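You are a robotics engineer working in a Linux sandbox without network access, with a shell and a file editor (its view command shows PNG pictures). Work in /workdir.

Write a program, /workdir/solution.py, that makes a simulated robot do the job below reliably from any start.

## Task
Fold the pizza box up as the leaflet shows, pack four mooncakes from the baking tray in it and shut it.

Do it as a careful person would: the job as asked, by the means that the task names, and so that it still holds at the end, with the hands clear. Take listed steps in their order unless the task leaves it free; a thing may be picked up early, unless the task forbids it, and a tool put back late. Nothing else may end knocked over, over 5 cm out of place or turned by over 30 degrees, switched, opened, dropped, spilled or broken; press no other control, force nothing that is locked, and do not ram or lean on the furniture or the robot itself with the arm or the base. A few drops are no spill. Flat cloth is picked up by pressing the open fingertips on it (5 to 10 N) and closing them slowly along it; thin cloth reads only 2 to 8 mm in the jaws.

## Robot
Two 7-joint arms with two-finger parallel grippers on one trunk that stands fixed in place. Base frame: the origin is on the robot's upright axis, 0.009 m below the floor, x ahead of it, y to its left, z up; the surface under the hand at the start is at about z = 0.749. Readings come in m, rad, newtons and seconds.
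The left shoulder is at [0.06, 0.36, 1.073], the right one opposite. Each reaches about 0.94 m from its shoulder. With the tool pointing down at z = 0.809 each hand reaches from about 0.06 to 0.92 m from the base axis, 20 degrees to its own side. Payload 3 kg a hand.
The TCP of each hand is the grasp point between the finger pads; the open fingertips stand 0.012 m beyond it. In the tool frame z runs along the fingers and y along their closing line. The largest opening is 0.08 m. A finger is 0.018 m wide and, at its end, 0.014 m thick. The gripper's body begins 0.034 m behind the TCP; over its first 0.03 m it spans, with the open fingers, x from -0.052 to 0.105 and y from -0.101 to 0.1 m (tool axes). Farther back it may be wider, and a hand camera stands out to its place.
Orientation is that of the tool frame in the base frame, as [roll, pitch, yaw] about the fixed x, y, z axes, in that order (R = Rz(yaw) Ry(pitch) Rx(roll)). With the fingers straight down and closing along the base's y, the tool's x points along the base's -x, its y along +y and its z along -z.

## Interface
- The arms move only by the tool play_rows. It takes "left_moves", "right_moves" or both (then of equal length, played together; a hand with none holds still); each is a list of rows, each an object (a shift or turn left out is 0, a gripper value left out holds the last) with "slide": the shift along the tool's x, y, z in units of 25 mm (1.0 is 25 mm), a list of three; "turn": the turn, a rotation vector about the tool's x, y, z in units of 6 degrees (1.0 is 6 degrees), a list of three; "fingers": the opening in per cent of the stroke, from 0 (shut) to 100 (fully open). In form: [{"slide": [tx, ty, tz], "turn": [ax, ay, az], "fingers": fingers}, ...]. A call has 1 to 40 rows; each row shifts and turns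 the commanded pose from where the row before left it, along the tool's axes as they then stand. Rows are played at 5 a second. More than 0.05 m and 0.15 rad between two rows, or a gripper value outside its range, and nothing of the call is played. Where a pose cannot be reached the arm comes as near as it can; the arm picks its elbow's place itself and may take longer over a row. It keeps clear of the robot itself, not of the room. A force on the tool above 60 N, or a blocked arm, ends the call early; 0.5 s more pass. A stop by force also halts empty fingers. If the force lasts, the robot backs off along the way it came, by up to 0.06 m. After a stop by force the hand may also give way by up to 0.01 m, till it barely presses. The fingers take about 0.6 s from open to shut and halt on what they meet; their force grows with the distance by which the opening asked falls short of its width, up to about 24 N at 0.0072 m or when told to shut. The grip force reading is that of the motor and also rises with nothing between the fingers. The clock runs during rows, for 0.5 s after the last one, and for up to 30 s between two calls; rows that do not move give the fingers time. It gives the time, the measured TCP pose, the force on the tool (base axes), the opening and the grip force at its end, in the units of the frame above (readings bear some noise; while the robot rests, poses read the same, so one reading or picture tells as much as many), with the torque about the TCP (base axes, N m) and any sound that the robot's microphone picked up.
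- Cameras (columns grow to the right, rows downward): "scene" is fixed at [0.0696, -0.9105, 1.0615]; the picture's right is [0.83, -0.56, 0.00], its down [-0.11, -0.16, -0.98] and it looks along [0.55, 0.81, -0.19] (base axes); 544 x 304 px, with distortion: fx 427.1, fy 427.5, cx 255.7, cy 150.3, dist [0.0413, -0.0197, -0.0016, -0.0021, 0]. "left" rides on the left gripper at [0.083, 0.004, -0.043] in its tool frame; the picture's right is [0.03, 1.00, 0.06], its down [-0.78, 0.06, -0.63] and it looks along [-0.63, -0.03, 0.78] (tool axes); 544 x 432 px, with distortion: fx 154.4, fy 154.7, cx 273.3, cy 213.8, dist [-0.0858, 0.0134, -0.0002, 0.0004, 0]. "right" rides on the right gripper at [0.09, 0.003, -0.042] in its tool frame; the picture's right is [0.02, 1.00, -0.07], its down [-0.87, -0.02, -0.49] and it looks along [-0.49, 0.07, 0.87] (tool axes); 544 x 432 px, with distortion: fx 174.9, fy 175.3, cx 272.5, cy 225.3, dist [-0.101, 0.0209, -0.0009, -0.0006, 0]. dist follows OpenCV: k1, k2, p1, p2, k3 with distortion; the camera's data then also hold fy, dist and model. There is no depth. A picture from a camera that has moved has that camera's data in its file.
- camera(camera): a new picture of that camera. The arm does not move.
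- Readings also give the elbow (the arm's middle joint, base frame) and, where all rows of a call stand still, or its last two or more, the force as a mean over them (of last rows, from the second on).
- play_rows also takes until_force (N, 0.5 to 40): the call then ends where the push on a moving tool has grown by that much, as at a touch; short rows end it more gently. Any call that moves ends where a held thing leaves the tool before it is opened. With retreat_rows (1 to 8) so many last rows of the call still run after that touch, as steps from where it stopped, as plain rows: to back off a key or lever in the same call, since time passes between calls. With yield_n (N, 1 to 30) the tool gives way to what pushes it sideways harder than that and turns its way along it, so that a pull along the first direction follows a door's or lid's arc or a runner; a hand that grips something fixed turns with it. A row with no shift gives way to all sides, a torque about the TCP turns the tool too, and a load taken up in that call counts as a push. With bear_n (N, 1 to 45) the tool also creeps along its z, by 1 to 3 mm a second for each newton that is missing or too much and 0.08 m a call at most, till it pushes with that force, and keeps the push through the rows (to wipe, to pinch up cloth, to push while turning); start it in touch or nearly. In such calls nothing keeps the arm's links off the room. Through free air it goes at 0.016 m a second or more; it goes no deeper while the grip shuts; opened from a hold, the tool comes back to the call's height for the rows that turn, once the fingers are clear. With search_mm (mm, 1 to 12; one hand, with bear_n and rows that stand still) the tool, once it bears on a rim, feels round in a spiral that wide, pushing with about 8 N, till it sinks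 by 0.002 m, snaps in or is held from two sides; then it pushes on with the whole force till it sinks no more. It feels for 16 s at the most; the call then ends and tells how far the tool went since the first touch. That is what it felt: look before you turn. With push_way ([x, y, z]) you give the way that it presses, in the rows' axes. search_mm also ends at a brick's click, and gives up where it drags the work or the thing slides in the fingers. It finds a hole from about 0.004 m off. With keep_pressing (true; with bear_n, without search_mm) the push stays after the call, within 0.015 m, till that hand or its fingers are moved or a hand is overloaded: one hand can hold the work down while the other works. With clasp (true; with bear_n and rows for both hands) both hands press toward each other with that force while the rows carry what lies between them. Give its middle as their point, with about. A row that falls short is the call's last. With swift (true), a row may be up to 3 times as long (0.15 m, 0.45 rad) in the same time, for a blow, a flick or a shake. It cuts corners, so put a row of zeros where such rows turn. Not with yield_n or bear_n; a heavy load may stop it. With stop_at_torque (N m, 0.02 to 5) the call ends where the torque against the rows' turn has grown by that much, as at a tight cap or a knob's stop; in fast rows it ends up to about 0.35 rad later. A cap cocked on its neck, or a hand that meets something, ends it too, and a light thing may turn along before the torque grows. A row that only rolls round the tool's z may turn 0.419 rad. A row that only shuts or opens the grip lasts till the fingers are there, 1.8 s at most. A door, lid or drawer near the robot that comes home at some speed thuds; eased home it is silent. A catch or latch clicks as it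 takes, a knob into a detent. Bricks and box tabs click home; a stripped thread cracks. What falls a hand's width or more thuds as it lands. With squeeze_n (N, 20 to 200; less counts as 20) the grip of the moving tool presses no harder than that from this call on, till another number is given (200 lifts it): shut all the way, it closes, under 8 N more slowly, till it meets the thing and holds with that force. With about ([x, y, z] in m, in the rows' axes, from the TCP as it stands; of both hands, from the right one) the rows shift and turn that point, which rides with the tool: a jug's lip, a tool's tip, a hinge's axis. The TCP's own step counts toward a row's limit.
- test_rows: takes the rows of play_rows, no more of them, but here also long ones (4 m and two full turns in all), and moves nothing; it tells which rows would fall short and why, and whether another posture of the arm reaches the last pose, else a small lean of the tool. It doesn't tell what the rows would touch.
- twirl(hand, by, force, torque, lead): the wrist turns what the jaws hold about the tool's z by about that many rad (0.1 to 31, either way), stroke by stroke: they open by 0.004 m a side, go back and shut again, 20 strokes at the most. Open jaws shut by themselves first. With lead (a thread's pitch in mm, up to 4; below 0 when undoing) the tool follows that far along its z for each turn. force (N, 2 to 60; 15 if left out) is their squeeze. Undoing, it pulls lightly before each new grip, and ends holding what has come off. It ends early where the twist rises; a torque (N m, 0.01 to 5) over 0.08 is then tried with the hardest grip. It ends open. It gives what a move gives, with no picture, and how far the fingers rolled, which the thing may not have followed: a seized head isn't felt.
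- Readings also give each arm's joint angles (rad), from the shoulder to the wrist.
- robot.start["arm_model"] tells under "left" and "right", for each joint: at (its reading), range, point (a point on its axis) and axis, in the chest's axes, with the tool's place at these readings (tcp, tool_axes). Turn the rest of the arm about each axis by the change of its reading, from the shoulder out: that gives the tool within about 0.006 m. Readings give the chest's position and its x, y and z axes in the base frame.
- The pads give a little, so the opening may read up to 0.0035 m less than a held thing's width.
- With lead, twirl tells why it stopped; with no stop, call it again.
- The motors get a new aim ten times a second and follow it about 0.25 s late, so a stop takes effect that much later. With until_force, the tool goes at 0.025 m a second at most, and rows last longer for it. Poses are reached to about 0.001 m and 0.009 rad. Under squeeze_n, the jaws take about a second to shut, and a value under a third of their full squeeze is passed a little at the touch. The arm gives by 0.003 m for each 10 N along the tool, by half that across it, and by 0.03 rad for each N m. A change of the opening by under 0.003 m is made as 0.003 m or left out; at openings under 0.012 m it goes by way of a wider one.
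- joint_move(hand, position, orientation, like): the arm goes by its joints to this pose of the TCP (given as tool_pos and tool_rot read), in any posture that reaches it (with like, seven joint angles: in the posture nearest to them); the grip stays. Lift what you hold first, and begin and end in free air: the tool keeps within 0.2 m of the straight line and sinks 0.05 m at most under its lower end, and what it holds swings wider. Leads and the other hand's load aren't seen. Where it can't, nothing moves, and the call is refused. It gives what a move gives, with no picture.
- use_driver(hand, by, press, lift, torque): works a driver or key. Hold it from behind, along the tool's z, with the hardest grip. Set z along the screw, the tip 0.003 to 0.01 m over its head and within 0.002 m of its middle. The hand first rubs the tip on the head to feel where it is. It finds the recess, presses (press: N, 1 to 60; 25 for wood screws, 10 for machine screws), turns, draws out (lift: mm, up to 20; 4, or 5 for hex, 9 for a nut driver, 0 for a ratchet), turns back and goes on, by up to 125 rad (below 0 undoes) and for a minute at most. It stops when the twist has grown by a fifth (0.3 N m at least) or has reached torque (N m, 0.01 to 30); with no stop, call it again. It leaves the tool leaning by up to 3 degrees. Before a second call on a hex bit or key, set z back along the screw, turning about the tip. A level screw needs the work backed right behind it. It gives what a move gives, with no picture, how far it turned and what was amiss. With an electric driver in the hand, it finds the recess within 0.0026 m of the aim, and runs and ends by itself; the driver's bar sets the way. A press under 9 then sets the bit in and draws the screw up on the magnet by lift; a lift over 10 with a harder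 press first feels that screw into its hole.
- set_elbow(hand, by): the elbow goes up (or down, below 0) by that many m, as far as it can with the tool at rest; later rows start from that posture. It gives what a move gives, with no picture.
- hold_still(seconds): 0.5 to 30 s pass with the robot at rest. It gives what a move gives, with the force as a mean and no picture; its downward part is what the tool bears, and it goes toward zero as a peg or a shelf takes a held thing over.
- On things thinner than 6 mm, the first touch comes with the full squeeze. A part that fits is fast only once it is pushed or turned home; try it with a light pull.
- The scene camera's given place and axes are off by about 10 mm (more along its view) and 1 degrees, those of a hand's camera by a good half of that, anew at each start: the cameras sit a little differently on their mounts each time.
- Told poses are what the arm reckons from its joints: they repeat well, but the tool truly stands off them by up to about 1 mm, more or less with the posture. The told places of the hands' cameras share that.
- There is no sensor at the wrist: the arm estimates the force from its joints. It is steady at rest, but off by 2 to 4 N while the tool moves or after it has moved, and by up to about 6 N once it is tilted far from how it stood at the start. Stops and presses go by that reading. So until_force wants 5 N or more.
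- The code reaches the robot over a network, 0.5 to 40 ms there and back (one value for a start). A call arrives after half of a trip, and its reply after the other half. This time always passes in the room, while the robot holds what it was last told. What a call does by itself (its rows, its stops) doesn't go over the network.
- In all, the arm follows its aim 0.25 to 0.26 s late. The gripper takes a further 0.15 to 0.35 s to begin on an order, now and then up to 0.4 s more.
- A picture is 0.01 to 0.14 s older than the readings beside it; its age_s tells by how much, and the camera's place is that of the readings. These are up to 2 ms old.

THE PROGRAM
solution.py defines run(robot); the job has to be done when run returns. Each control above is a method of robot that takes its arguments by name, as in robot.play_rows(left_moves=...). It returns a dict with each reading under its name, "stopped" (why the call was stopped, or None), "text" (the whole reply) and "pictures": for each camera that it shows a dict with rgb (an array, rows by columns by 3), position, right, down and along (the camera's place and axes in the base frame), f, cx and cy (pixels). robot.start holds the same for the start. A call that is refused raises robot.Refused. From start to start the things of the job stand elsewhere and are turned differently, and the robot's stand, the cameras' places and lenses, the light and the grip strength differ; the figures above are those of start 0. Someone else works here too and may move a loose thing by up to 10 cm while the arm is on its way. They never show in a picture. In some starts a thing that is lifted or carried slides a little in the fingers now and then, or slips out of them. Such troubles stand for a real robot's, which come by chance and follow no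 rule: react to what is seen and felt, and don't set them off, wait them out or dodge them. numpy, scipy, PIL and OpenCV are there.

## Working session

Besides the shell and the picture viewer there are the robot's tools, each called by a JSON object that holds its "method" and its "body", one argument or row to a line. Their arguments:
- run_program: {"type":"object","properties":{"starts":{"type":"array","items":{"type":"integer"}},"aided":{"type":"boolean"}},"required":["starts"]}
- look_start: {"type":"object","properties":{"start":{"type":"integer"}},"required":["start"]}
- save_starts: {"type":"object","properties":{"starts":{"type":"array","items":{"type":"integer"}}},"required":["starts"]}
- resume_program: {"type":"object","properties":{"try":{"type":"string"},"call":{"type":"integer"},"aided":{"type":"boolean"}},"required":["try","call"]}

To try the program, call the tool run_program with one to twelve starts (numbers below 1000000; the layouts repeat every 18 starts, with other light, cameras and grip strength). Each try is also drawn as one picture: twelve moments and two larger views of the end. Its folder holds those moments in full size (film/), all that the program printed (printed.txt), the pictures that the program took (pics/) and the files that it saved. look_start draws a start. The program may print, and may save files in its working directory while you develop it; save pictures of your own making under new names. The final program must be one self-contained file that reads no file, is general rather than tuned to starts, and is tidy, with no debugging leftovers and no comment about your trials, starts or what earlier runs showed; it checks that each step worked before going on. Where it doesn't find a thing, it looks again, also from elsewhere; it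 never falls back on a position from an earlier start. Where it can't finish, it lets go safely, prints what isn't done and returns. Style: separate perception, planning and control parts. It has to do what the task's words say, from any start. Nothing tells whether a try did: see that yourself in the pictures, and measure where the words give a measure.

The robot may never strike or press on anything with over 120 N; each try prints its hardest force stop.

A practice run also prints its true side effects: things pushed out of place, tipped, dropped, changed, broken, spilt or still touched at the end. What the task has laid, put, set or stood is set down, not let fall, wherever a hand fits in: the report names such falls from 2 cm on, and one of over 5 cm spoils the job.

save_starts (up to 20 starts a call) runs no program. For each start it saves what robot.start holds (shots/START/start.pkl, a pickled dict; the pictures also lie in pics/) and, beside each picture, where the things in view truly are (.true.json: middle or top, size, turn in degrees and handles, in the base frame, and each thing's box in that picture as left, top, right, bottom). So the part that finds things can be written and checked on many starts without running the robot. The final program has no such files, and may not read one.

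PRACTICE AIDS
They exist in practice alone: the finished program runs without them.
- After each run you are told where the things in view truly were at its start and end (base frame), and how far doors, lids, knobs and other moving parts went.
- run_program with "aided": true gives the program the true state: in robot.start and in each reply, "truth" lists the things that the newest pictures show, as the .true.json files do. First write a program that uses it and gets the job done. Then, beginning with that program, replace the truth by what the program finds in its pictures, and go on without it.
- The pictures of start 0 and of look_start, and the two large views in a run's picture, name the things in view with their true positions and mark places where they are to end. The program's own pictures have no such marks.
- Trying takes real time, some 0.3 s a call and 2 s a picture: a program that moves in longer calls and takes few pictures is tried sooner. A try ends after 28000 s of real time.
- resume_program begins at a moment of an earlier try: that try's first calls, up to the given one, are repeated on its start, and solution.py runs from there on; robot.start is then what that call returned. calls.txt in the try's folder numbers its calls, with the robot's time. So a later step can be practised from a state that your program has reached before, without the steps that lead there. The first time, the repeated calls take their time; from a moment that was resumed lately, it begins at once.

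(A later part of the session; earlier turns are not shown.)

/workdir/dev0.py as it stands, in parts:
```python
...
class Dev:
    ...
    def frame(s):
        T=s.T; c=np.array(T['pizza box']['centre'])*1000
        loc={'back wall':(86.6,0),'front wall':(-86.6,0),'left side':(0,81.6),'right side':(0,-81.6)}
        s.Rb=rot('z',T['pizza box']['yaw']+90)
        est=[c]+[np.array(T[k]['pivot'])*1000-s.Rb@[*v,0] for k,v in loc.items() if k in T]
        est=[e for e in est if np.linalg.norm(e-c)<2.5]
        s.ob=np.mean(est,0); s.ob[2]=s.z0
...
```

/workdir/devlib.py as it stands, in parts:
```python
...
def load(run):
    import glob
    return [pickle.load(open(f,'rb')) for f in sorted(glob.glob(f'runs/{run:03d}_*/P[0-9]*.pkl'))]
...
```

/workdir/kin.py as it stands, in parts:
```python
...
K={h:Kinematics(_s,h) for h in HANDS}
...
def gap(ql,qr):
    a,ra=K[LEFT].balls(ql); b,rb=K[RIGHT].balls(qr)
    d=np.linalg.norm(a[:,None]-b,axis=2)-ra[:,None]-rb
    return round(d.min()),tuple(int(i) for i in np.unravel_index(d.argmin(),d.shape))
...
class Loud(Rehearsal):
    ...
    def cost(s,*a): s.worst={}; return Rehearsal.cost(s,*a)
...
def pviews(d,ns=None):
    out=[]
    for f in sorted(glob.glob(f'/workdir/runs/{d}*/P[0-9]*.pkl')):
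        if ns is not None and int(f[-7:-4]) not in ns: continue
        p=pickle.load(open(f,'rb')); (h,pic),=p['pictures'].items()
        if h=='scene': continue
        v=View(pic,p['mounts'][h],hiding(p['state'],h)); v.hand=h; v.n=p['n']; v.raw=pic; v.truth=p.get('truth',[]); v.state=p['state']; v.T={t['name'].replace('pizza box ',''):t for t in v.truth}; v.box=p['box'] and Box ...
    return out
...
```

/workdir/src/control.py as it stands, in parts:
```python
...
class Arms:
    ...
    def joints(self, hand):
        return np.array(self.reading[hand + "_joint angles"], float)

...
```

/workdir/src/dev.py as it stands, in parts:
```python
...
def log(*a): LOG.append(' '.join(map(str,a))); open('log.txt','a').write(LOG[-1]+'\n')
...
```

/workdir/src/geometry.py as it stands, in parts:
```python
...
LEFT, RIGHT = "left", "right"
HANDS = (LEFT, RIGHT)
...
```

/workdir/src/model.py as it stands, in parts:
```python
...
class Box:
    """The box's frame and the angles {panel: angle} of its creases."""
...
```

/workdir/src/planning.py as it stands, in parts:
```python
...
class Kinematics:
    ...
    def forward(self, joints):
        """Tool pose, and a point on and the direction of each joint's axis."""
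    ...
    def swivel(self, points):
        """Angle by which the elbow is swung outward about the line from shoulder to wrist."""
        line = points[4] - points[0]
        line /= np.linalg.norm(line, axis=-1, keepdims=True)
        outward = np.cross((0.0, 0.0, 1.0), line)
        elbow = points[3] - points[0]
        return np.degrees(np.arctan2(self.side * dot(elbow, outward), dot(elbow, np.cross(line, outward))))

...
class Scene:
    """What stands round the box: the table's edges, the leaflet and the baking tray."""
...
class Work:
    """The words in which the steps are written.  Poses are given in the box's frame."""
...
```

{"method": "run_program", "body": {
  "starts": [1,2,4,5,6,14],
  "aided": true
}}

```text
start 1: the program ran to its end; ended at 119 s after 69 calls; force stops 0; side effects: cake box right side is still touched; cake box left side is still touched; picture: runs/060_start1/film.png
truly, at the start (base frame, m): pizza box middle [0.492, -0.052, 0.736], turned -160.0 degrees; mooncake middle [0.471, 0.386, 0.75], turned -133.0 degrees; pizza box inside top [0.492, -0.053, 0.737], turned -160.0 degrees; mooncake middle [0.488, 0.298, 0.75], turned -169.0 degrees; mooncake middle [0.416, 0.323, 0.75], turned -77.0 degrees; mooncake middle [0.53, 0.36, 0.75], turned 72.0 degrees; pizza box left side middle [0.591, -0.015, 0.736], turned to 0.0 degrees (shut 90.0, open 0.0); pizza box left front ear middle [0.552, 0.09, 0.736], turned to -0.0 degrees (shut 90.0, open 0.0); pizza box front wall middle [0.454, 0.053, 0.736], turned to -0.0 degrees (shut 90.0, open 0.0); box leaflet middle [0.793, 0.057, 0.867], turned -76.0 degrees; pizza box wall top middle [0.444, 0.078, 0.736], turned to -0.0 degrees (shut 90.0, open 0.0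); baking tray middle [0.484, 0.346, 0.741], turned -116.0 degrees; pizza box left back ear middle [0.628, -0.119, 0.736], turned to 0.0 degrees (shut 90.0, open 0.0); pizza box inner wall middle [0.435, 0.104, 0.736], turned to 0.0 degrees (shut 90.0, open 0.0); pizza box back wall middle [0.53, -0.156, 0.736], turned to -0.0 degrees (shut 90.0, open 0.0); pizza box right side middle [0.392, -0.088, 0.736], turned to 0.0 degrees (shut 90.0, open 0.0)
truly, at the end (base frame, m): pizza box middle [0.494, -0.122, 0.759], turned 177.0 degrees; pizza box inside top [0.495, -0.124, 0.76], turned 177.0 degrees; pizza box left side middle [0.597, -0.127, 0.736], turned to 16.1 degrees (shut 90.0, open 0.0); pizza box right side middle [0.393, -0.117, 0.79], turned to 4.5 degrees (shut 90.0, open 0.0); pizza box left back ear middle [0.591, -0.237, 0.736], turned to 0.7 degrees (shut 90.0, open 0.0); pizza box right front ear middle [0.399, -0.005, 0.79], turned to 0.8 degrees (shut 90.0, open 0.0); pizza box left front ear middle [0.602, -0.015, 0.736], turned to 0.1 degrees (shut 90.0, open 0.0); pizza box right back ear middle [0.388, -0.227, 0.79], turned to 0.0 degrees (shut 90.0, open 0.0); pizza box back wall middle [0.489, -0.233, 0.761], turned to 4.7 degrees (shut 90.0, open 0.0); pizza box front wall middle [0.5, -0.011, 0.759], turned to 1.6 degrees (shut 90.0, open 0.0); pizza box wall top middle [0.502, 0.016, 0.76], turned to -0.0 degrees (shut 90.0, open 0.0); pizza box inner wall middle [0.503, 0.043, 0.761], turned to 0.0 degrees (shut 90.0, open 0.0); pizza box left lid wing middle [0.579, -0.345, 0.745], turned to 1.2 degrees (shut 90.0, open 0.0); pizza box lid middle [0.487, -0.338, 0.771], turned to 1.5 degrees (shut 90.0, open 0.0); pizza box right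 lid wing middle [0.395, -0.336, 0.798], turned to 0.0 degrees (shut 90.0, open 0.0); box leaflet middle [0.793, 0.057, 0.867], turned -76.0 degrees
truly, parts that move: pizza box left side turns from 90 (shut) to 0 (open) degrees: 0 at the start, 0 to 16.1 on the way, 16.1 at the end; pizza box left front ear turns from 90 (shut) to 0 (open) degrees: -0 at the start, -0 to 0.1 on the way, 0.1 at the end; pizza box front wall turns from 90 (shut) to 0 (open) degrees: -0 at the start, -0 to 1.6 on the way, 1.6 at the end; pizza box wall top turns from 90 (shut) to 0 (open) degrees: -0 at the start, -0 to -0 on the way, -0 at the end; pizza box left back ear turns from 90 (shut) to 0 (open) degrees: 0 at the start, 0 to 0.7 on the way, 0.7 at the end; pizza box inner wall turns from 90 (shut) to 0 (open) degrees: 0 at the start, 0 to 0 on the way, 0 at the end; pizza box back wall turns from 90 (shut) to 0 (open) degrees: -0 at the start, -0 to 4.7 on the way, 4.7 at the end; pizza box right side turns from 90 (shut) to 0 (open) degrees: 0 at the start, 0 to 4.5 on the way, 4.5 at the end
FAILED 2 crease the sides a move ended early (out of reach)
64 r 9,101,4 e -1.1,1.0,11.7 F 3,-8,27 w80 #-0,1,0 y-0 t0 
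65 l -11,-141,1 e -0.5,-3.1,0.6 F -4,-7,2 w0 #-0,2,0 y-0 t0 
66 l -11,-129,59 e 0.0,0.0,0.0 F 1,-4,-1 w0 #-0,6,23 y-0 t16 LS16 RS4 FW2 BW5 left hand out of reach, approached as far as the arm can: row 13 (row 13: joint 1, 2 at its end (1 is at the shoulder); short by 0.005 m and 0.035 rad

start 2: the program ran to its end; ended at 607 s after 328 calls; force stops 0; side effects: none; picture: runs/060_start2/film.png
truly, at the start (base frame, m): pizza box middle [0.503, -0.211, 0.739], turned 164.0 degrees; mooncake middle [0.573, 0.108, 0.752], turned -115.0 degrees; pizza box inside top [0.503, -0.212, 0.74], turned 164.0 degrees; mooncake middle [0.708, 0.095, 0.752], turned -38.0 degrees; mooncake middle [0.632, 0.057, 0.752], turned -168.0 degrees; mooncake middle [0.631, 0.19, 0.752], turned 169.0 degrees; pizza box right side middle [0.402, -0.182, 0.739], turned to 0.0 degrees (shut 90.0, open 0.0); pizza box back wall middle [0.474, -0.317, 0.739], turned to -0.0 degrees (shut 90.0, open 0.0); pizza box right back ear middle [0.372, -0.289, 0.739], turned to 0.0 degrees (shut 90.0, open 0.0); pizza box left side middle [0.605, -0.239, 0.739], turned to 0.0 degrees (shut 90.0, open 0.0); pizza box front wall middle [0.533, -0.104, 0.739], turned to -0.0 degrees (shut 90.0, open 0.0); pizza box left back ear middle [0.575, -0.345, 0.739], turned to 0.0 degrees (shut 90.0, open 0.0); pizza box right front ear middle [0.432, -0.074, 0.739], turned to -0.0 degrees (shut 90.0, open 0.0); pizza box wall top middle [0.541, -0.078, 0.739], turned to -0.0 degrees (shut 90.0, open 0.0); baking tray middle [0.632, 0.104, 0.743], turned -142.0 degrees; pizza box lid middle [0.445, -0.419, 0.739], turned to 0.0 degrees (shut 90.0, open 0.0)
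truly, at the end (base frame, m): pizza box right side middle [0.441, -0.202, 0.763], turned to 90.1 degrees (shut 90.0, open 0.0); pizza box right lid wing middle [0.448, -0.204, 0.766], turned to 96.3 degrees (shut 90.0, open 0.0); pizza box wall top middle [0.495, -0.098, 0.787], turned to 80.3 degrees (shut 90.0, open 0.0); pizza box back wall middle [0.544, -0.262, 0.763], turned to 87.5 degrees (shut 90.0, open 0.0); pizza box lid middle [0.521, -0.185, 0.784], turned to 94.2 degrees (shut 90.0, open 0.0); pizza box inner wall middle [0.496, -0.102, 0.764], turned to 98.7 degrees (shut 90.0, open 0.0); pizza box lid flap middle [0.497, -0.106, 0.762], turned to 85.6 degrees (shut 90.0, open 0.0); pizza box front wall middle [0.494, -0.095, 0.763], turned to 89.5 degrees (shut 90.0, open 0.0); pizza box left side middle [0.597, -0.154, 0.763], turned to 89.4 degrees (shut 90.0, open 0.0); box leaflet middle [0.814, -0.306, 0.87], turned -85.0 degrees; baking tray middle [0.632, 0.104, 0.743], turned -142.0 degrees
truly, parts that move: pizza box right side turns from 90 (shut) to 0 (open) degrees: 0 at the start, 0 to 138.3 on the way, 90.1 at the end; pizza box back wall turns from 90 (shut) to 0 (open) degrees: -0 at the start, -2.1 to 90.5 on the way, 87.5 at the end; pizza box right back ear turns from 90 (shut) to 0 (open) degrees: 0 at the start, -5.6 to 155.6 on the way, 89.4 at the end; pizza box left side turns from 90 (shut) to 0 (open) degrees: 0 at the start, 0 to 95.9 on the way, 89.4 at the end; pizza box front wall turns from 90 (shut) to 0 (open) degrees: -0 at the start, -0 to 90.6 on the way, 89.5 at the end; pizza box left back ear turns from 90 (shut) to 0 (open) degrees: 0 at the start, 0 to 158.2 on the way, 89.7 at the end; pizza box right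 front ear turns from 90 (shut) to 0 (open) degrees: -0 at the start, -5.4 to 108.3 on the way, 89.6 at the end; pizza box wall top turns from 90 (shut) to 0 (open) degrees: -0 at the start, -0 to 96.9 on the way, 80.3 at the end
done 328 LOOK 0.99 #1,1,1 y-0 BW=87(88)±1 LID=92(94)±1

start 4: the program ran to its end; ended at 93 s after 56 calls; force stops 1, the hardest at 60 N; side effects: none; picture: runs/060_start4/film.png
truly, at the start (base frame, m): pizza box middle [0.556, -0.194, 0.734], turned 116.0 degrees; mooncake middle [0.559, 0.111, 0.748], turned -72.0 degrees; pizza box inside top [0.555, -0.195, 0.736], turned 116.0 degrees; mooncake middle [0.64, 0.153, 0.748], turned -3.0 degrees; mooncake middle [0.58, 0.169, 0.748], turned -127.0 degrees; mooncake middle [0.645, 0.086, 0.748], turned -27.0 degrees; baking tray middle [0.611, 0.132, 0.739], turned -15.0 degrees; pizza box front wall middle [0.656, -0.146, 0.734], turned to -0.0 degrees (shut 90.0, open 0.0); box leaflet middle [0.837, -0.278, 0.866], turned -100.0 degrees; pizza box wall top middle [0.681, -0.135, 0.734], turned to 0.0 degrees (shut 90.0, open 0.0); pizza box left front ear middle [0.703, -0.241, 0.734], turned to -0.0 degrees (shut 90.0, open 0.0); pizza box left side middle [0.602, -0.29, 0.734], turned to -0.0 degrees (shut 90.0, open 0.0); pizza box inner wall middle [0.705, -0.123, 0.734], turned to 0.0 degrees (shut 90.0, open 0.0); pizza box right front ear middle [0.612, -0.05, 0.734], turned to 0.0 degrees (shut 90.0, open 0.0); pizza box right side middle [0.51, -0.099, 0.734], turned to 0.0 degrees (shut 90.0, open 0.0); pizza box back wall middle [0.456, -0.242, 0.734], turned to 0.0 degrees (shut 90.0, open 0.0)
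truly, at the end (base frame, m): pizza box middle [0.559, -0.19, 0.734], turned 119.0 degrees; mooncake middle [0.559, 0.111, 0.748], turned -72.0 degrees; pizza box inside top [0.557, -0.191, 0.736], turned 119.0 degrees; mooncake middle [0.64, 0.153, 0.748], turned -3.0 degrees; mooncake middle [0.645, 0.086, 0.748], turned -27.0 degrees; pizza box right front ear middle [0.605, -0.043, 0.734], turned to -0.0 degrees (shut 90.0, open 0.0); pizza box left back ear middle [0.514, -0.336, 0.734], turned to -0.0 degrees (shut 90.0, open 0.0); pizza box left lid wing middle [0.414, -0.38, 0.734], turned to 0.0 degrees (shut 90.0, open 0.0); pizza box inner wall middle [0.703, -0.109, 0.734], turned to 0.0 degrees (shut 90.0, open 0.0); pizza box wall top middle [0.679, -0.123, 0.734], turned to 0.0 degrees (shut 90.0, open 0.0); pizza box front wall middle [0.655, -0.136, 0.734], turned to 0.0 degrees (shut 90.0, open 0.0); pizza box back wall middle [0.462, -0.244, 0.734], turned to -0.0 degrees (shut 90.0, open 0.0); pizza box lid middle [0.37, -0.296, 0.734], turned to 0.0 degrees (shut 90.0, open 0.0); pizza box right side middle [0.507, -0.098, 0.734], turned to 0.0 degrees (shut 90.0, open 0.0); pizza box left side middle [0.61, -0.282, 0.734], turned to -0.0 degrees (shut 90.0, open 0.0); baking tray middle [0.611, 0.132, 0.739], turned -15.0 degrees
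truly, parts that move: pizza box front wall turns from 90 (shut) to 0 (open) degrees: -0 at the start, -0 to -0 on the way, 0 at the end; pizza box wall top turns from 90 (shut) to 0 (open) degrees: 0 at the start, 0 to 0 on the way, 0 at the end; pizza box left front ear turns from 90 (shut) to 0 (open) degrees: -0 at the start, -0 to -0 on the way, 0 at the end; pizza box left side turns from 90 (shut) to 0 (open) degrees: -0 at the start, -0 to -0 on the way, -0 at the end; pizza box inner wall turns from 90 (shut) to 0 (open) degrees: 0 at the start, 0 to 0 on the way, 0 at the end; pizza box right front ear turns from 90 (shut) to 0 (open) degrees: 0 at the start, 0 to 0 on the way, -0 at the end; pizza box right side turns from 90 (shut) to 0 (open) degrees: 0 at the start, 0 to 0 on the way, 0 at the end; pizza box back wall turns from 90 (shut) to 0 (open) degrees: 0 at the start, 0 to 0 on the way, -0 at the end
FAILED 1 lay the blank ready a move ended early (stopped in row 4 (right hand): the force on the tool passed its limit at 60 N (the readings are from after the stop); the commanded pose is now the measured one)
52 r 157,115,0 e -0.1,-0.3,-0.1 F 1,-1,-0 w0 #0,0,1 y0 t0 
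53 l -155,-107,1 e 0.0,0.0,0.0 F -0,-3,-0 w0 #-3,-2,1 y3 t0  stops so far: 1, the hardest at 60 N stopped in row 4 (right hand): the force on the tool passed its limit at 60 N (the readings are from after the stop); the commanded pose is now the me
53 r 146,129,0 e 0.0,0.0,0.0 F 1,-0,-0 w8 #-3,-2,1 y3 t0  stops so far: 1, the hardest at 60 N stopped in row 4 (right hand): the force on the tool passed its limit at 60 N (the readings are from after the stop); the commanded pose is now the me

start 5: the program ran to its end; ended at 92 s after 55 calls; force stops 1, the hardest at 60 N; side effects: none; picture: runs/060_start5/film.png
truly, at the start (base frame, m): pizza box middle [0.557, 0.0, 0.749], turned -179.0 degrees; mooncake middle [0.578, 0.317, 0.763], turned -34.0 degrees; pizza box inside top [0.557, -0.002, 0.75], turned -179.0 degrees; mooncake middle [0.553, 0.43, 0.763], turned 82.0 degrees; mooncake middle [0.515, 0.331, 0.763], turned -74.0 degrees; mooncake middle [0.651, 0.357, 0.763], turned 170.0 degrees; pizza box right side middle [0.451, -0.002, 0.749], turned to 0.0 degrees (shut 90.0, open 0.0); pizza box right back ear middle [0.453, -0.112, 0.749], turned to 0.0 degrees (shut 90.0, open 0.0); pizza box right front ear middle [0.449, 0.11, 0.749], turned to -0.0 degrees (shut 90.0, open 0.0); baking tray middle [0.58, 0.363, 0.753], turned -120.0 degrees; pizza box back wall middle [0.559, -0.111, 0.749], turned to -0.0 degrees (shut 90.0, open 0.0); pizza box front wall middle [0.554, 0.111, 0.749], turned to -0.0 degrees (shut 90.0, open 0.0); pizza box wall top middle [0.554, 0.138, 0.749], turned to -0.0 degrees (shut 90.0, open 0.0); pizza box left side middle [0.662, 0.002, 0.749], turned to 0.0 degrees (shut 90.0, open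 0.0); pizza box inner wall middle [0.553, 0.165, 0.749], turned to 0.0 degrees (shut 90.0, open 0.0); pizza box left back ear middle [0.664, -0.108, 0.749], turned to 0.0 degrees (shut 90.0, open 0.0)
truly, at the end (base frame, m): pizza box middle [0.563, -0.014, 0.749], turned 180.0 degrees; mooncake middle [0.578, 0.317, 0.763], turned -34.0 degrees; pizza box inside top [0.563, -0.015, 0.75], turned 180.0 degrees; mooncake middle [0.553, 0.43, 0.763], turned 82.0 degrees; mooncake middle [0.515, 0.331, 0.763], turned -74.0 degrees; mooncake middle [0.651, 0.357, 0.763], turned 170.0 degrees; pizza box left back ear middle [0.668, -0.124, 0.749], turned to 0.0 degrees (shut 90.0, open 0.0); pizza box right front ear middle [0.458, 0.099, 0.749], turned to -0.0 degrees (shut 90.0, open 0.0); pizza box left lid wing middle [0.658, -0.233, 0.749], turned to 0.0 degrees (shut 90.0, open 0.0); pizza box inner wall middle [0.564, 0.152, 0.749], turned to 0.0 degrees (shut 90.0, open 0.0); pizza box wall top middle [0.564, 0.125, 0.749], turned to 0.0 degrees (shut 90.0, open 0.0); pizza box front wall middle [0.563, 0.097, 0.749], turned to -0.0 degrees (shut 90.0, open 0.0); pizza box back wall middle [0.562, -0.124, 0.749], turned to -0.0 degrees (shut 90.0, open 0.0); pizza box lid middle [0.562, -0.23, 0.749], turned to 0.0 degrees (shut 90.0, open 0.0); pizza box left side middle [0.669, -0.014, 0.749], turned to 0.0 degrees (shut 90.0, open 0.0); pizza box right side middle [0.457, -0.013, 0.749], turned to 0.0 degrees (shut 90.0, open 0.0)
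truly, parts that move: pizza box right side turns from 90 (shut) to 0 (open) degrees: 0 at the start, 0 to 0 on the way, 0 at the end; pizza box right back ear turns from 90 (shut) to 0 (open) degrees: 0 at the start, 0 to 0 on the way, 0 at the end; pizza box right front ear turns from 90 (shut) to 0 (open) degrees: -0 at the start, -0 to -0 on the way, -0 at the end; pizza box back wall turns from 90 (shut) to 0 (open) degrees: -0 at the start, -0 to -0 on the way, -0 at the end; pizza box front wall turns from 90 (shut) to 0 (open) degrees: -0 at the start, -0 to -0 on the way, -0 at the end; pizza box wall top turns from 90 (shut) to 0 (open) degrees: -0 at the start, -0 to -0 on the way, 0 at the end; pizza box left side turns from 90 (shut) to 0 (open) degrees: 0 at the start, 0 to 0 on the way, 0 at the end; pizza box inner wall turns from 90 (shut) to 0 (open) degrees: 0 at the start, 0 to 0 on the way, 0 at the end
FAILED 1 lay the blank ready a move ended early (stopped in row 4 (left hand): the force on the tool passed its limit at 60 N (the readings are from after the stop); the commanded pose is now the measured one)
51 r 154,119,1 e -0.5,0.4,0.2 F -0,-0,1 w0 #1,1,2 y-1 t0 
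52 l -149,-78,0 e 0.0,0.0,0.0 F 1,2,1 w0 #16,7,2 y-2 t0  stops so far: 1, the hardest at 60 N stopped in row 4 (left hand): the force on the tool passed its limit at 60 N (the readings are from after the stop); the commanded pose is now the mea
52 r 172,120,1 e 0.0,0.0,0.0 F -0,1,-0 w0 #16,7,2 y-2 t0  stops so far: 1, the hardest at 60 N stopped in row 4 (left hand): the force on the tool passed its limit at 60 N (the readings are from after the stop); the commanded pose is now the mea

start 6: the program ran to its end; ended at 606 s after 328 calls; force stops 0; side effects: none; picture: runs/060_start6/film.png
truly, at the start (base frame, m): pizza box middle [0.532, -0.189, 0.743], turned 133.0 degrees; mooncake middle [0.554, 0.086, 0.757], turned 39.0 degrees; pizza box inside top [0.531, -0.19, 0.744], turned 133.0 degrees; mooncake middle [0.627, 0.059, 0.757], turned -17.0 degrees; mooncake middle [0.556, 0.165, 0.757], turned 32.0 degrees; mooncake middle [0.645, 0.127, 0.757], turned -28.0 degrees; pizza box left side middle [0.604, -0.267, 0.743], turned to -0.0 degrees (shut 90.0, open 0.0); pizza box back wall middle [0.451, -0.264, 0.743], turned to -0.0 degrees (shut 90.0, open 0.0); pizza box left back ear middle [0.523, -0.341, 0.743], turned to 0.0 degrees (shut 90.0, open 0.0); pizza box right side middle [0.461, -0.111, 0.743], turned to 0.0 degrees (shut 90.0, open 0.0); pizza box front wall middle [0.614, -0.114, 0.743], turned to -0.0 degrees (shut 90.0, open 0.0); pizza box right back ear middle [0.38, -0.186, 0.743], turned to 0.0 degrees (shut 90.0, open 0.0); pizza box left front ear middle [0.687, -0.19, 0.743], turned to -0.0 degrees (shut 90.0, open 0.0); pizza box wall top middle [0.634, -0.095, 0.743], turned to -0.0 degrees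 (shut 90.0, open 0.0); pizza box lid middle [0.373, -0.336, 0.743], turned to -0.0 degrees (shut 90.0, open 0.0); pizza box left lid wing middle [0.436, -0.408, 0.743], turned to 0.0 degrees (shut 90.0, open 0.0)
truly, at the end (base frame, m): pizza box middle [0.516, -0.164, 0.743], turned -161.0 degrees; pizza box wall top middle [0.488, -0.085, 0.792], turned to 78.9 degrees (shut 90.0, open 0.0); pizza box inner wall middle [0.49, -0.088, 0.768], turned to 100.1 degrees (shut 90.0, open 0.0); pizza box front wall middle [0.487, -0.082, 0.767], turned to 89.5 degrees (shut 90.0, open 0.0); pizza box lid flap middle [0.491, -0.093, 0.768], turned to 86.1 degrees (shut 90.0, open 0.0); pizza box right lid wing middle [0.446, -0.192, 0.771], turned to 95.8 degrees (shut 90.0, open 0.0); pizza box right side middle [0.439, -0.191, 0.767], turned to 89.4 degrees (shut 90.0, open 0.0); pizza box lid middle [0.518, -0.17, 0.789], turned to 93.6 degrees (shut 90.0, open 0.0); pizza box back wall middle [0.545, -0.246, 0.767], turned to 87.5 degrees (shut 90.0, open 0.0); pizza box right back ear middle [0.492, -0.26, 0.767], turned to 89.6 degrees (shut 90.0, open 0.0); pizza box left lid wing middle [0.588, -0.143, 0.771], turned to 95.2 degrees (shut 90.0, open 0.0); pizza box left side middle [0.593, -0.137, 0.767], turned to 89.3 degrees (shut 90.0, open 0.0); baking tray middle [0.603, 0.11, 0.747], turned 2.0 degrees; box leaflet middle [0.835, -0.12, 0.874], turned -89.0 degrees
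truly, parts that move: pizza box left side turns from 90 (shut) to 0 (open) degrees: -0 at the start, -0 to 98.7 on the way, 89.3 at the end; pizza box back wall turns from 90 (shut) to 0 (open) degrees: -0 at the start, -1 to 90.5 on the way, 87.5 at the end; pizza box left back ear turns from 90 (shut) to 0 (open) degrees: 0 at the start, 0 to 158 on the way, 89.7 at the end; pizza box right side turns from 90 (shut) to 0 (open) degrees: 0 at the start, 0 to 140.1 on the way, 89.4 at the end; pizza box front wall turns from 90 (shut) to 0 (open) degrees: -0 at the start, -0 to 91.5 on the way, 89.5 at the end; pizza box right back ear turns from 90 (shut) to 0 (open) degrees: 0 at the start, -8.4 to 161.2 on the way, 89.6 at the end; pizza box left front ear turns from 90 (shut) to 0 (open) degrees: -0 at the start, -0 to 110.6 on the way, 89.6 at the end; pizza box wall top turns from 90 (shut) to 0 (open) degrees: -0 at the start, -0 to 97.5 on the way, 78.9 at the end
FAILED 15 check a move ended early (out of reach)
323 r 213,-9,139 e -0.5,-0.1,0.2 F -1,1,1 w80 #-2,1,1 y-0 t0 LBE~90 RBE~90 BW~88 LID94 LW95 RW96 FL86
324 l -126,-0,118 e -1.1,-0.3,0.1 F -3,-2,2 w70 #-2,1,1 y-0 t0 LBE~90 RBE90 BW88 LID94 LW~95 RW96 FL86
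325 l -92,-59,133 e 0.0,0.0,0.0 F -1,-3,1 w80 #-2,1,1 y-0 t0 LBE~90 RBE~90 BW88 LID94 LW~95 RW96 FL86 left hand out of reach, approached as far as the arm can: row 16 (row 16: joint 5, 7 at its end (1 is at the shoulder); short by 0.005 m and 0.105 rad

start 14: the program ran to its end; ended at 464 s after 234 calls; force stops 0; side effects: cake box front is still touched; picture: runs/060_start14/film.png
truly, at the start (base frame, m): pizza box middle [0.641, -0.21, 0.741], turned 149.0 degrees; mooncake middle [0.538, 0.224, 0.755], turned -105.0 degrees; pizza box inside top [0.64, -0.212, 0.743], turned 149.0 degrees; mooncake middle [0.621, 0.114, 0.755], turned -56.0 degrees; mooncake middle [0.654, 0.172, 0.755], turned 60.0 degrees; mooncake middle [0.545, 0.114, 0.755], turned -53.0 degrees; baking tray middle [0.589, 0.157, 0.745], turned -106.0 degrees; pizza box back wall middle [0.584, -0.305, 0.741], turned to -0.0 degrees (shut 90.0, open 0.0); pizza box left side middle [0.731, -0.265, 0.741], turned to 0.0 degrees (shut 90.0, open 0.0); pizza box left back ear middle [0.674, -0.359, 0.741], turned to 0.0 degrees (shut 90.0, open 0.0); pizza box right side middle [0.55, -0.156, 0.741], turned to 0.0 degrees (shut 90.0, open 0.0); pizza box right back ear middle [0.494, -0.25, 0.741], turned to 0.0 degrees (shut 90.0, open 0.0); pizza box front wall middle [0.698, -0.116, 0.741], turned to -0.0 degrees (shut 90.0, open 0.0); pizza box left front ear middle [0.789, -0.169, 0.741], turned to -0.0 degrees (shut 90.0, open 0.0); pizza box lid middle [0.529, -0.396, 0.741], turned to 0.0 degrees (shut 90.0, open 0.0); pizza box wall top middle [0.712, -0.092, 0.741], turned to -0.0 degrees (shut 90.0, open 0.0)
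truly, at the end (base frame, m): pizza box middle [0.539, -0.231, 0.804], turned 133.0 degrees; mooncake middle [0.538, 0.224, 0.755], turned -105.0 degrees; pizza box inside top [0.537, -0.233, 0.804], turned 133.0 degrees; mooncake middle [0.621, 0.114, 0.755], turned -56.0 degrees; mooncake middle [0.654, 0.172, 0.755], turned 60.0 degrees; mooncake middle [0.545, 0.114, 0.755], turned -53.0 degrees; pizza box inner wall middle [0.559, -0.213, 0.922], turned to 49.8 degrees (shut 90.0, open 0.0); pizza box wall top middle [0.578, -0.195, 0.917], turned to 31.5 degrees (shut 90.0, open 0.0); pizza box front wall middle [0.581, -0.192, 0.891], turned to 48.5 degrees (shut 90.0, open 0.0); pizza box right front ear middle [0.528, -0.16, 0.89], turned to 75.8 degrees (shut 90.0, open 0.0); pizza box left front ear middle [0.616, -0.263, 0.895], turned to 76.0 degrees (shut 90.0, open 0.0); pizza box right side middle [0.467, -0.179, 0.82], turned to 76.8 degrees (shut 90.0, open 0.0); pizza box left side middle [0.595, -0.312, 0.817], turned to 49.6 degrees (shut 90.0, open 0.0); pizza box right back ear middle [0.439, -0.241, 0.763], turned to 86.6 degrees (shut 90.0, open 0.0); pizza box back wall middle [0.477, -0.288, 0.741], turned to 46.5 degrees (shut 90.0, open 0.0); pizza box left back ear middle [0.528, -0.345, 0.767], turned to 86.5 degrees (shut 90.0, open 0.0)
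truly, parts that move: pizza box back wall turns from 90 (shut) to 0 (open) degrees: -0 at the start, -1.3 to 46.6 on the way, 46.5 at the end; pizza box left side turns from 90 (shut) to 0 (open) degrees: 0 at the start, 0 to 97.9 on the way, 49.6 at the end; pizza box left back ear turns from 90 (shut) to 0 (open) degrees: 0 at the start, -0.3 to 157.6 on the way, 86.5 at the end; pizza box right side turns from 90 (shut) to 0 (open) degrees: 0 at the start, 0 to 139.5 on the way, 76.8 at the end; pizza box right back ear turns from 90 (shut) to 0 (open) degrees: 0 at the start, -7.2 to 158.5 on the way, 86.6 at the end; pizza box front wall turns from 90 (shut) to 0 (open) degrees: -0 at the start, -0 to 90.3 on the way, 48.5 at the end; pizza box left front ear turns from 90 (shut) to 0 (open) degrees: -0 at the start, -0 to 99.7 on the way, 76 at the end; pizza box lid turns from 90 (shut) to 0 (open) degrees: 0 at the start, -1.3 to 9.6 on the way, 0 at the end
FAILED 13 pack the cakes the box does not look as it should
229 l 10,-0,210 e -0.3,-0.3,-0.4 F -0,0,-0 w80 #36,-13,100 y-49 t54 LBE87 RBE87 BW46 LW~94 RW~96 FL~53
231 l 10,-0,150 e 0.2,-0.3,-0.1 F -2,1,1 w80 #41,-18,64 y-52 t47 LBE86 RBE87 BW47 LW~94 RW~96 FL~53
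231 LOOK 0.24 #41,-18,64 y-52 BW=41(47)±1
```

```bash
cd /workdir; ./lg 060_start14 6 7 | tail -12; ./lg 060_start14 13 | head -6; ./lg 060_start5 1 2 150;  ./lg 060_start4 1 2 150; ./lg 060_start1/ 1 3 120; grep "^==" runs/060_start1/log.txt; for s in 1 2 4 5 6 14; do python3 -c "
import pickle; print(pickle.load(open('runs/060_start$s/mark_1.pkl','rb'))['table'],end=' ')"; done
```

```text
121 l -73,10,64 e 1.8,-0.2,2.6 F 0,-1,9 w44.1/0.4 #11,-2,1 LS89 RS79 LFE88 RFE98 FW75 WT71 IW18
122 l -69,10,36 e 3.2,-0.2,3.8 F 1,-3,7 w44.4/1.6 #11,-2,1 LS90 RS90 LFE89 RFE89 FW82 WT69 IW58
123 l -70,10,32 e 4.8,-0.3,2.2 F 6,-1,6 w29 #9,-1,1 y-1 LS90 RS90 LFE89 RFE89 FW85 WT62 IW79
124 l -76,10,12 e 5.6,-0.2,2.2 F 8,1,6 w30 #8,-2,1 y-1 LS90 RS90 LFE90 RFE90 FW89 WT84 IW81
125 l -79,10,13 e 3.1,-0.1,3.0 F 5,-1,7 w9 #5,-2,1 y-1 LS89 RS89 LFE90 RFE90 FW90 WT76 IW104
126 l -78,9,13 e 3.0,-0.6,-0.1 F 5,0,1 w9 #6,-2,1 y-1 LS89 RS89 LFE90 RFE90 FW90 WT76 IW104
127 l -78,10,13 e 4.1,-0.4,-0.1 F 4,1,1 w9 #6,-2,1 y-1 LS89 RS89 LFE90 RFE90 FW90 WT76 IW104
128 l -78,10,13 e 5.1,-0.5,1.9 F 6,-4,7 w9 #6,-2,1 y-1 LS89 RS89 LFE90 RFE90 FW90 WT76 IW104
129 l -78,10,13 e 5.1,-0.5,1.9 F 6,-2,5 w9 #6,-2,1 y-1 LS89 RS89 LFE90 RFE90 FW90 WT76 IW104
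130 r 57,79,16 e -4.5,-0.4,2.2 F 0,2,0 w30 #3,0,1 
131 r 71,80,70 e -0.4,0.1,0.5 F -1,1,0 w30 #2,-0,1 
== 7 fold the back ears in 131 [ 583.9 -189.6 -113.8]
== 13 pack the cakes 223 [ 553.1 -189.   -85. ]
224 l -82,10,12 e -0.4,0.7,0.6 F 0,-2,2 w30 #-3,-1,1 BW39 
225 l -83,10,120 e -1.0,0.3,-1.0 F -1,-1,2 w30 #-37,-1,54 t38 BW38 
226 l 10,1,149 e -0.3,0.6,-1.1 F -2,-0,0 w80 #50,-21,62 y-45 t44 BW44 
229 l 10,-0,210 e -0.3,-0.3,-0.4 F -0,0,-0 w80 #36,-13,100 y-49 t54 BW46 
231 l 10,-0,150 e 0.2,-0.3,-0.1 F -2,1,1 w80 #41,-18,64 y-52 t47 BW47 
== 1 lay the blank ready 44 [556.2   1.4 -88.7]
45 l -159,-89,110 e -0.1,-0.0,-0.3 F -0,2,0 w0 #0,1,2 
47 r 155,119,110 e 0.3,0.4,-0.1 F 0,-1,0 w0 #0,1,2 
49 LOOK 0.95 #1,1,2 y-1
50 l -159,-88,15 e -0.1,0.1,-0.1 F -0,1,1 w0 #1,1,2 y-1 
50 r 155,118,15 e 0.1,-0.3,0.3 F 1,-0,1 w0 #1,1,2 y-1 
51 l -159,-88,1 e -0.3,0.2,0.7 F -0,2,2 w0 #1,1,2 y-1 
51 r 154,119,1 e -0.5,0.4,0.2 F -0,-0,1 w0 #1,1,2 y-1 
52 l -149,-78,0 e 0.0,0.0,0.0 F 1,2,1 w0 #16,7,2 y-2  stops so far: 1, the hardest at 60 N stopped in row 4 (left hand): the force on the tool passed 
52 r 172,120,1 e 0.0,0.0,0.0 F -0,1,-0 w0 #16,7,2 y-2  stops so far: 1, the hardest at 60 N stopped in row 4 (left hand): the force on the tool passed
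FAILED a move ended early (stopped in row 4 (left hand): the force on the tool passed its limit at 60 N (the readings are from after the stop); the co
== 1 lay the blank ready 44 [ 555.8 -193.8 -154.3]
45 l -161,-95,110 e 0.2,0.4,0.3 F -1,-3,2 w0 #-0,0,1 
47 r 157,115,110 e 0.1,-0.0,0.4 F 1,-1,1 w0 #-0,0,1 
50 LOOK 0.90 #0,0,1 y0
51 l -161,-95,16 e 0.0,0.1,0.5 F -1,-1,1 w0 #0,0,1 
51 r 157,114,15 e 0.2,-0.7,-0.2 F -1,-2,0 w0 #0,0,1 
52 l -162,-95,0 e 0.0,0.0,-0.1 F 1,-2,2 w0 #0,0,1 
52 r 157,115,0 e -0.1,-0.3,-0.1 F 1,-1,-0 w0 #0,0,1 
53 l -155,-107,1 e 0.0,0.0,0.0 F -0,-3,-0 w0 #-3,-2,1 y3  stops so far: 1, the hardest at 60 N stopped in row 4 (right hand): the force on the tool pa
53 r 146,129,0 e 0.0,0.0,0.0 F 1,-0,-0 w8 #-3,-2,1 y3  stops so far: 1, the hardest at 60 N stopped in row 4 (right hand): the force on the tool passe
FAILED a move ended early (stopped in row 4 (right hand): the force on the tool passed its limit at 60 N (the readings are from after the stop); the c
== 0 find the things 0 
== 1 lay the blank ready 45 [492.  -50.6 -69.9]
== 2 crease the sides 55 [ 489. -126.  -93.]
735.5000152192695 737.5000834428364 733.0000774428756 747.3000261074174 741.5000021074296 740.3000692191605 sed: can't read /workdir/runs/060_start1/*/log.txt: No such file or directory
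```

```bash
cd /workdir && sed -i 's#runs/$1\*/log.txt#runs/$(ls /workdir/runs | grep "^$1" | head -1)/log.txt#' lg; ./lg 060_start14 5 7 | sed -n '2,21p'; for s in 2 6; do ./lg 060_start$s 6 7 | sed -n '3,13p'; done; ./lg 060_start1 2 3 120
```

```text
103 l -193,144,80 e -0.4,0.1,0.3 F -1,0,0 w0 #-93,32,1 y-16 LS89 RS82 LFE54 RFE56
103 r -22,97,16 e 0.2,0.1,2.2 F 1,0,6 w3 #-93,32,1 y-16 LS89 RS82 LFE54 RFE56
104 l -190,59,131 e -0.1,-0.7,0.5 F -2,1,2 w0 #2,-2,1 LS89 RS82 LFE54 
105 r 52,86,63 e -0.1,-0.4,0.2 F -1,2,-1 w3 #1,1,28 t15 LS53 LFE54 RFE56
106 l -185,20,119 e -0.8,-0.0,0.8 F -0,-0,-1 w50.5/0.0 #1,1,28 t14 LS53 LFE54 RFE56
108 l -184,41,37 e 0.4,0.2,0.2 F -1,1,2 w50.5/0.1 #1,1,28 t15 LS53 LFE54 RFE56
109 l -152,35,62 e -4.4,0.1,0.0 F -6,-1,-2 w51.3/2.3 #4,1,27 y1 t15 LS53 LFE54 RFE56 FW9 WT8 IW7
110 l -152,35,63 e -4.7,0.1,0.5 F -5,-2,3 w3 #6,3,25 y1 t15 LS54 LFE54 RFE56 FW6 WT34 IW18
111 l -143,40,53 e -8.1,0.4,3.1 F -13,-5,4 w3 #7,-1,2 y1 t1 LS68 RS76 LFE54 RFE56 FW23 WT31 IW10
111 r 55,88,15 e 3.9,2.2,1.8 F 11,2,6 w3 #7,-1,2 y1 t1 LS68 RS76 LFE54 RFE56 FW23 WT31 IW10
112 l -87,41,82 e -3.5,1.1,11.6 F -12,-7,20 w4 #6,0,1 y1 LS68 RS65 LFE80 RFE80 FW70 WT31 IW6
113 r 55,82,16 e 3.9,1.9,2.0 F 10,2,6 w3 #5,-0,1 y1 LS89 RS65 LFE88 RFE80 FW70 WT29 IW6
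114 l -140,42,58 e -8.3,1.7,5.4 F -14,-4,10 w3 #5,-0,1 LS89 RS66 LFE84 RFE56 FW31 WT25 IW7
115 l -132,40,52 e 0.1,0.1,-0.8 F -1,-0,1 w44.1/0.1 #3,-1,1 y1 LS89 RS66 LFE84 RFE56 FW31 WT15 IW6
116 l -163,39,105 e -0.8,-0.5,-0.2 F -0,3,-1 w44.1/0.0 #3,-1,1 y1 LS89 RS66 LFE84 RFE56 FW31 WT15 IW6
== 6 lock the inner wall 116 [ 580.3 -197.1 -114.7]
117 l -214,10,80 e -0.1,0.3,-0.3 F 1,2,0 w44.1/0.0 #3,-1,1 y1 LS89 RS66 LFE84 RFE56 FW31 WT15 IW6
118 LOOK 0.77 #11,-2,1 FW=39(31)±1 IW=6(6)±1 RS=64(66)±2
119 l -204,10,38 e -0.1,0.1,-0.5 F -0,1,-0 w44.1/0.1 #11,-2,1 LS89 RS66 LFE84 RFE56 FW31 WT15 IW6
120 l -116,10,74 e 0.3,-0.3,1.1 F -4,-3,2 w44.1/0.3 #11,-2,1 LS89 RS64 LFE87 RFE74 FW60 WT32 IW14
118 LOOK 0.86 #0,0,1 FW=40(40)±1 IW=9(9)±2 RS=64(?)±1
119 l -206,10,35 e -2.6,-0.2,-3.6 F -1,0,-0 w44.3/0.0 #0,0,1 LS89 LFE85 RFE61 FW40 WT6 IW9
120 l -119,9,71 e -3.4,-0.6,-1.8 F -3,2,-1 w44.2/0.1 #0,0,1 LS89 RS65 LFE89 RFE85 FW80 WT8 IW11
121 l -78,10,63 e -3.8,-0.1,1.8 F -5,-1,4 w44.0/0.1 #1,1,1 LS89 RS77 LFE90 RFE108 FW91 WT50 IW24
122 l -72,10,35 e -0.8,0.3,3.1 F 1,2,3 w44.4/0.2 #1,1,1 LS89 RS90 LFE90 RFE92 FW89 WT92 IW23
123 l -74,10,34 e 0.4,-0.4,3.6 F 3,2,4 w29 #1,1,1 LS90 RS90 LFE90 RFE90 FW88 WT97 IW30
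124 l -80,9,12 e 1.4,-0.6,1.8 F 4,1,1 w30 #-1,0,1 LS90 RS90 LFE90 RFE90 FW89 WT97 IW62
125 l -84,10,13 e -2.0,-0.1,3.0 F -5,-3,6 w9 #-1,1,1 y-1 LS90 RS89 LFE90 RFE90 FW90 WT80 IW100 heard: click, click
126 l -83,10,13 e -2.5,-0.4,-0.0 F -2,-1,1 w9 #0,1,1 LS90 RS89 LFE90 RFE90 FW90 WT80 IW100
127 l -83,9,13 e -1.1,-0.5,-0.1 F -0,-1,2 w9 #0,0,1 LS90 RS89 LFE90 RFE90 FW90 WT81 IW100
128 l -83,9,13 e -0.2,-0.7,2.0 F -1,-2,4 w9 #0,0,1 LS90 RS89 LFE90 RFE90 FW90 WT81 IW100
117 LOOK 0.85 #0,-1,1 FW=30(29)±1 IW=18(8)±1 RS=65(?)±1
118 l -206,9,36 e -2.0,-0.8,-2.9 F 0,-3,2 w44.3/0.1 #0,-1,1 LS89 LFE83 RFE57 FW29 WT16 IW8
119 l -119,9,71 e -2.6,-0.8,-1.7 F -2,-1,-0 w44.3/0.0 #0,-1,1 LS89 RS61 LFE88 RFE81 FW74 WT22 IW12
120 l -78,10,62 e -3.3,-0.2,1.0 F -4,-1,3 w44.3/0.1 #0,-1,1 LS89 RS78 LFE90 RFE111 FW91 WT54 IW23
121 l -71,10,49 e 0.2,0.1,17.0 F -7,-12,28 w44.0/0.0 #0,-1,1 LS89 RS86 LFE111 RFE113 FW92 WT62 IW33
122 l -76,10,33 e -0.8,-0.1,2.9 F -0,-0,8 w28 #0,-1,1 LS90 RS90 LFE90 RFE90 FW90 WT95 IW38
123 l -78,10,14 e 3.7,-0.4,3.7 F 7,0,9 w28 #0,-1,1 LS90 RS90 LFE90 RFE90 FW90 WT98 IW59
124 l -80,11,14 e 1.5,0.4,3.9 F 1,-2,10 w19 #-2,-0,1 y-1 LS90 RS90 LFE90 RFE90 FW89 WT88 IW75
125 l -80,10,15 e 0.1,0.2,2.0 F 1,-0,4 w18 #-2,-0,1 LS90 RS90 LFE90 RFE90 FW89 WT84 IW80
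126 l -83,10,15 e -1.6,0.2,1.9 F -4,-5,11 w9 #0,-1,1 LS89 RS88 LFE90 RFE90 FW90 WT76 IW105
127 l -83,10,15 e -0.6,-0.0,3.9 F 1,1,8 w9 #0,-1,1 LS89 RS88 LFE90 RFE90 FW90 WT75 IW105
== 2 crease the sides 55 [ 489. -126.  -93.]
56 l -149,-19,190 e 0.6,0.7,-0.0 F -1,1,-0 w80 #-3,-1,0 
58 r 170,70,171 e -0.1,0.3,0.7 F 0,-0,1 w80 #-3,-1,0 
61 LOOK 0.98 #1,-0,0 y-0
62 r 10,100,21 e -0.1,-0.5,0.1 F -2,-1,-1 w80 #1,-0,0 
63 l -10,-153,20 e 0.2,-0.4,-0.5 F -1,1,-1 w0 #1,-0,0 
64 r 9,101,4 e -1.1,1.0,11.7 F 3,-8,27 w80 #-0,1,0 
65 l -11,-141,1 e -0.5,-3.1,0.6 F -4,-7,2 w0 #-0,2,0 
66 l -11,-129,59 e 0.0,0.0,0.0 F 1,-4,-1 w0 #-0,6,23 t16 LS16 RS4 FW2 BW5 left hand out of reach, approached as far as t
FAILED a move ended early (out of reach)
```

```bash
cd /workdir && cat >> kin.py <<'E'
def mark(d,i):
    st=pickle.load(open(f'/workdir/runs/{d}/mark_{i}.pkl','rb')); W=Work(Box(*st['box']),st['work']['last'],st['work']['opening']); return st,Scene(*st['scene']),W
E
cat > tmp/q.py <<'E'
from kin import *
for v in pviews('060_start1/',(60,67)):
    for h in HANDS:
        q=np.array(v.state[h+'_joint angles']); print(v.n,h,q,K[h].swivel(K[h].forward(q)[1]).round())
    print(gap(*[np.array(v.state[h+'_joint angles']) for h in HANDS]))
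st,sc,W=mark('060_start1',2)
class L2(Loud):
    def _stand(s,h,p,sw=None):
        Loud._stand(s,h,p,sw)
        if h==LEFT and len(s.log)%4==0: print(s.log[-1],s.joints[h][0])
R=L2(K,sc,W.box.frame[None],W.box); R.cost(crease_sides); print(R.worst)
E
./q tmp/q.py
```

```text
(35, 'l4+', (-137, -64, 172), 'sw19', 226, 24) [-0.42  0.36  1.16  2.34 -0.52  0.72 -0.51]
(39, 'l4+', (-43, -152, 59), 'sw24', 263, 24) [ 0.15  0.63  0.77  2.26 -0.86  0.57 -0.04]
(49, 'l4+', (-10, -137, 12), 'sw27', 277, 24) [ 0.28  0.8   0.67  2.09 -0.93  0.58  0.01]
(47, 'l4+', (-10, -138, 32), 'sw22', 283, 24) [ 0.35  0.7   0.62  2.14 -1.04  0.55  0.15]
(45, 'l4+', (-10, -136, 51), 'sw18', 288, 24) [ 0.42  0.61  0.57  2.17 -1.15  0.55  0.29]
(43, 'l4+', (-10, -131, 69), 'sw15', 293, 24) [ 0.48  0.55  0.53  2.19 -1.27  0.57  0.42]
(43, 'l4+', (-10, -124, 87), 'sw13', 297, 24) [ 0.53  0.49  0.5   2.21 -1.38  0.62  0.55]
(42, 'l4+', (-10, -115, 104), 'sw11', 300, 24) [ 0.58  0.45  0.47  2.22 -1.49  0.69  0.65]
(42, 'l4+', (-10, -104, 120), 'sw10', 302, 24) [ 0.62  0.43  0.46  2.22 -1.59  0.77  0.74]
(42, 'l4+', (-10, -90, 135), 'sw9', 303, 24) [ 0.65  0.41  0.44  2.22 -1.68  0.85  0.81]
(42, 'l4+', (-10, -97, 127), 'sw10', 303, 24) [ 0.64  0.42  0.45  2.22 -1.64  0.81  0.78]
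(42, 'l4+', (-10, -120, 96), 'sw12', 299, 24) [ 0.56  0.47  0.48  2.21 -1.44  0.65  0.6 ]
(41, 'l4+', (-10, -151, 72), 'sw15', 301, 24) [ 0.49  0.52  0.54  2.23 -1.23  0.57  0.43]
(41, 'l4+', (-50, -100, 49), 'sw10', 242, 24) [ 0.59  0.54  0.36  2.23 -1.68  0.61  0.79]
(43, 'l4+', (-50, -94, 41), 'sw10', 224, 24) [ 0.5   0.58  0.34  2.19 -1.86  0.35  0.87]
{'joints': np.float64(26.759088087954918), 'arms': np.float64(33.291917586214865), 'trunk': np.float64(109.308085536204), 'things': np.float64(53.887852976200634), 'box': np.float64(88.49312651288459), 'edge': np.float64(99.83903506829199)}
```

```bash
cd /workdir && sed -i "s#runs/{d}\*/P\[0-9\]\*.pkl')):#runs/{d}/P[0-9]*.pkl')):#" kin.py; cat > tmp/q.py <<'E'
from kin import *
for v in pviews('060_start1',(49,60,67)):
    for h in HANDS:
        q=np.array(v.state[h+'_joint angles']); print(v.n,h,q,K[h].swivel(K[h].forward(q)[1]).round())
    print(gap(*[np.array(v.state[h+'_joint angles']) for h in HANDS]))
E
./q tmp/q.py
```

```text
49 left [ 2.44 -0.34 -1.77  2.65 -0.72  0.53  0.96] 19.0
49 right [-0.5   0.81  0.93  1.85 -0.82  0.92  0.48] 36.0
(201, (17, 13))
60 left [ 2.62 -0.42 -1.92  2.23 -0.54  0.83 -0.57] 23.0
60 right [-1.32  0.69  1.45  2.34 -0.9   0.94 -2.34] 40.0
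(177, (21, 26))
67 left [ 2.86 -1.72 -1.67  2.24 -2.11  1.71  0.32] 96.0
67 right [-0.52  1.07  0.95  1.9  -1.04  0.93 -2.1 ] 47.0
(56, (34, 13))
```

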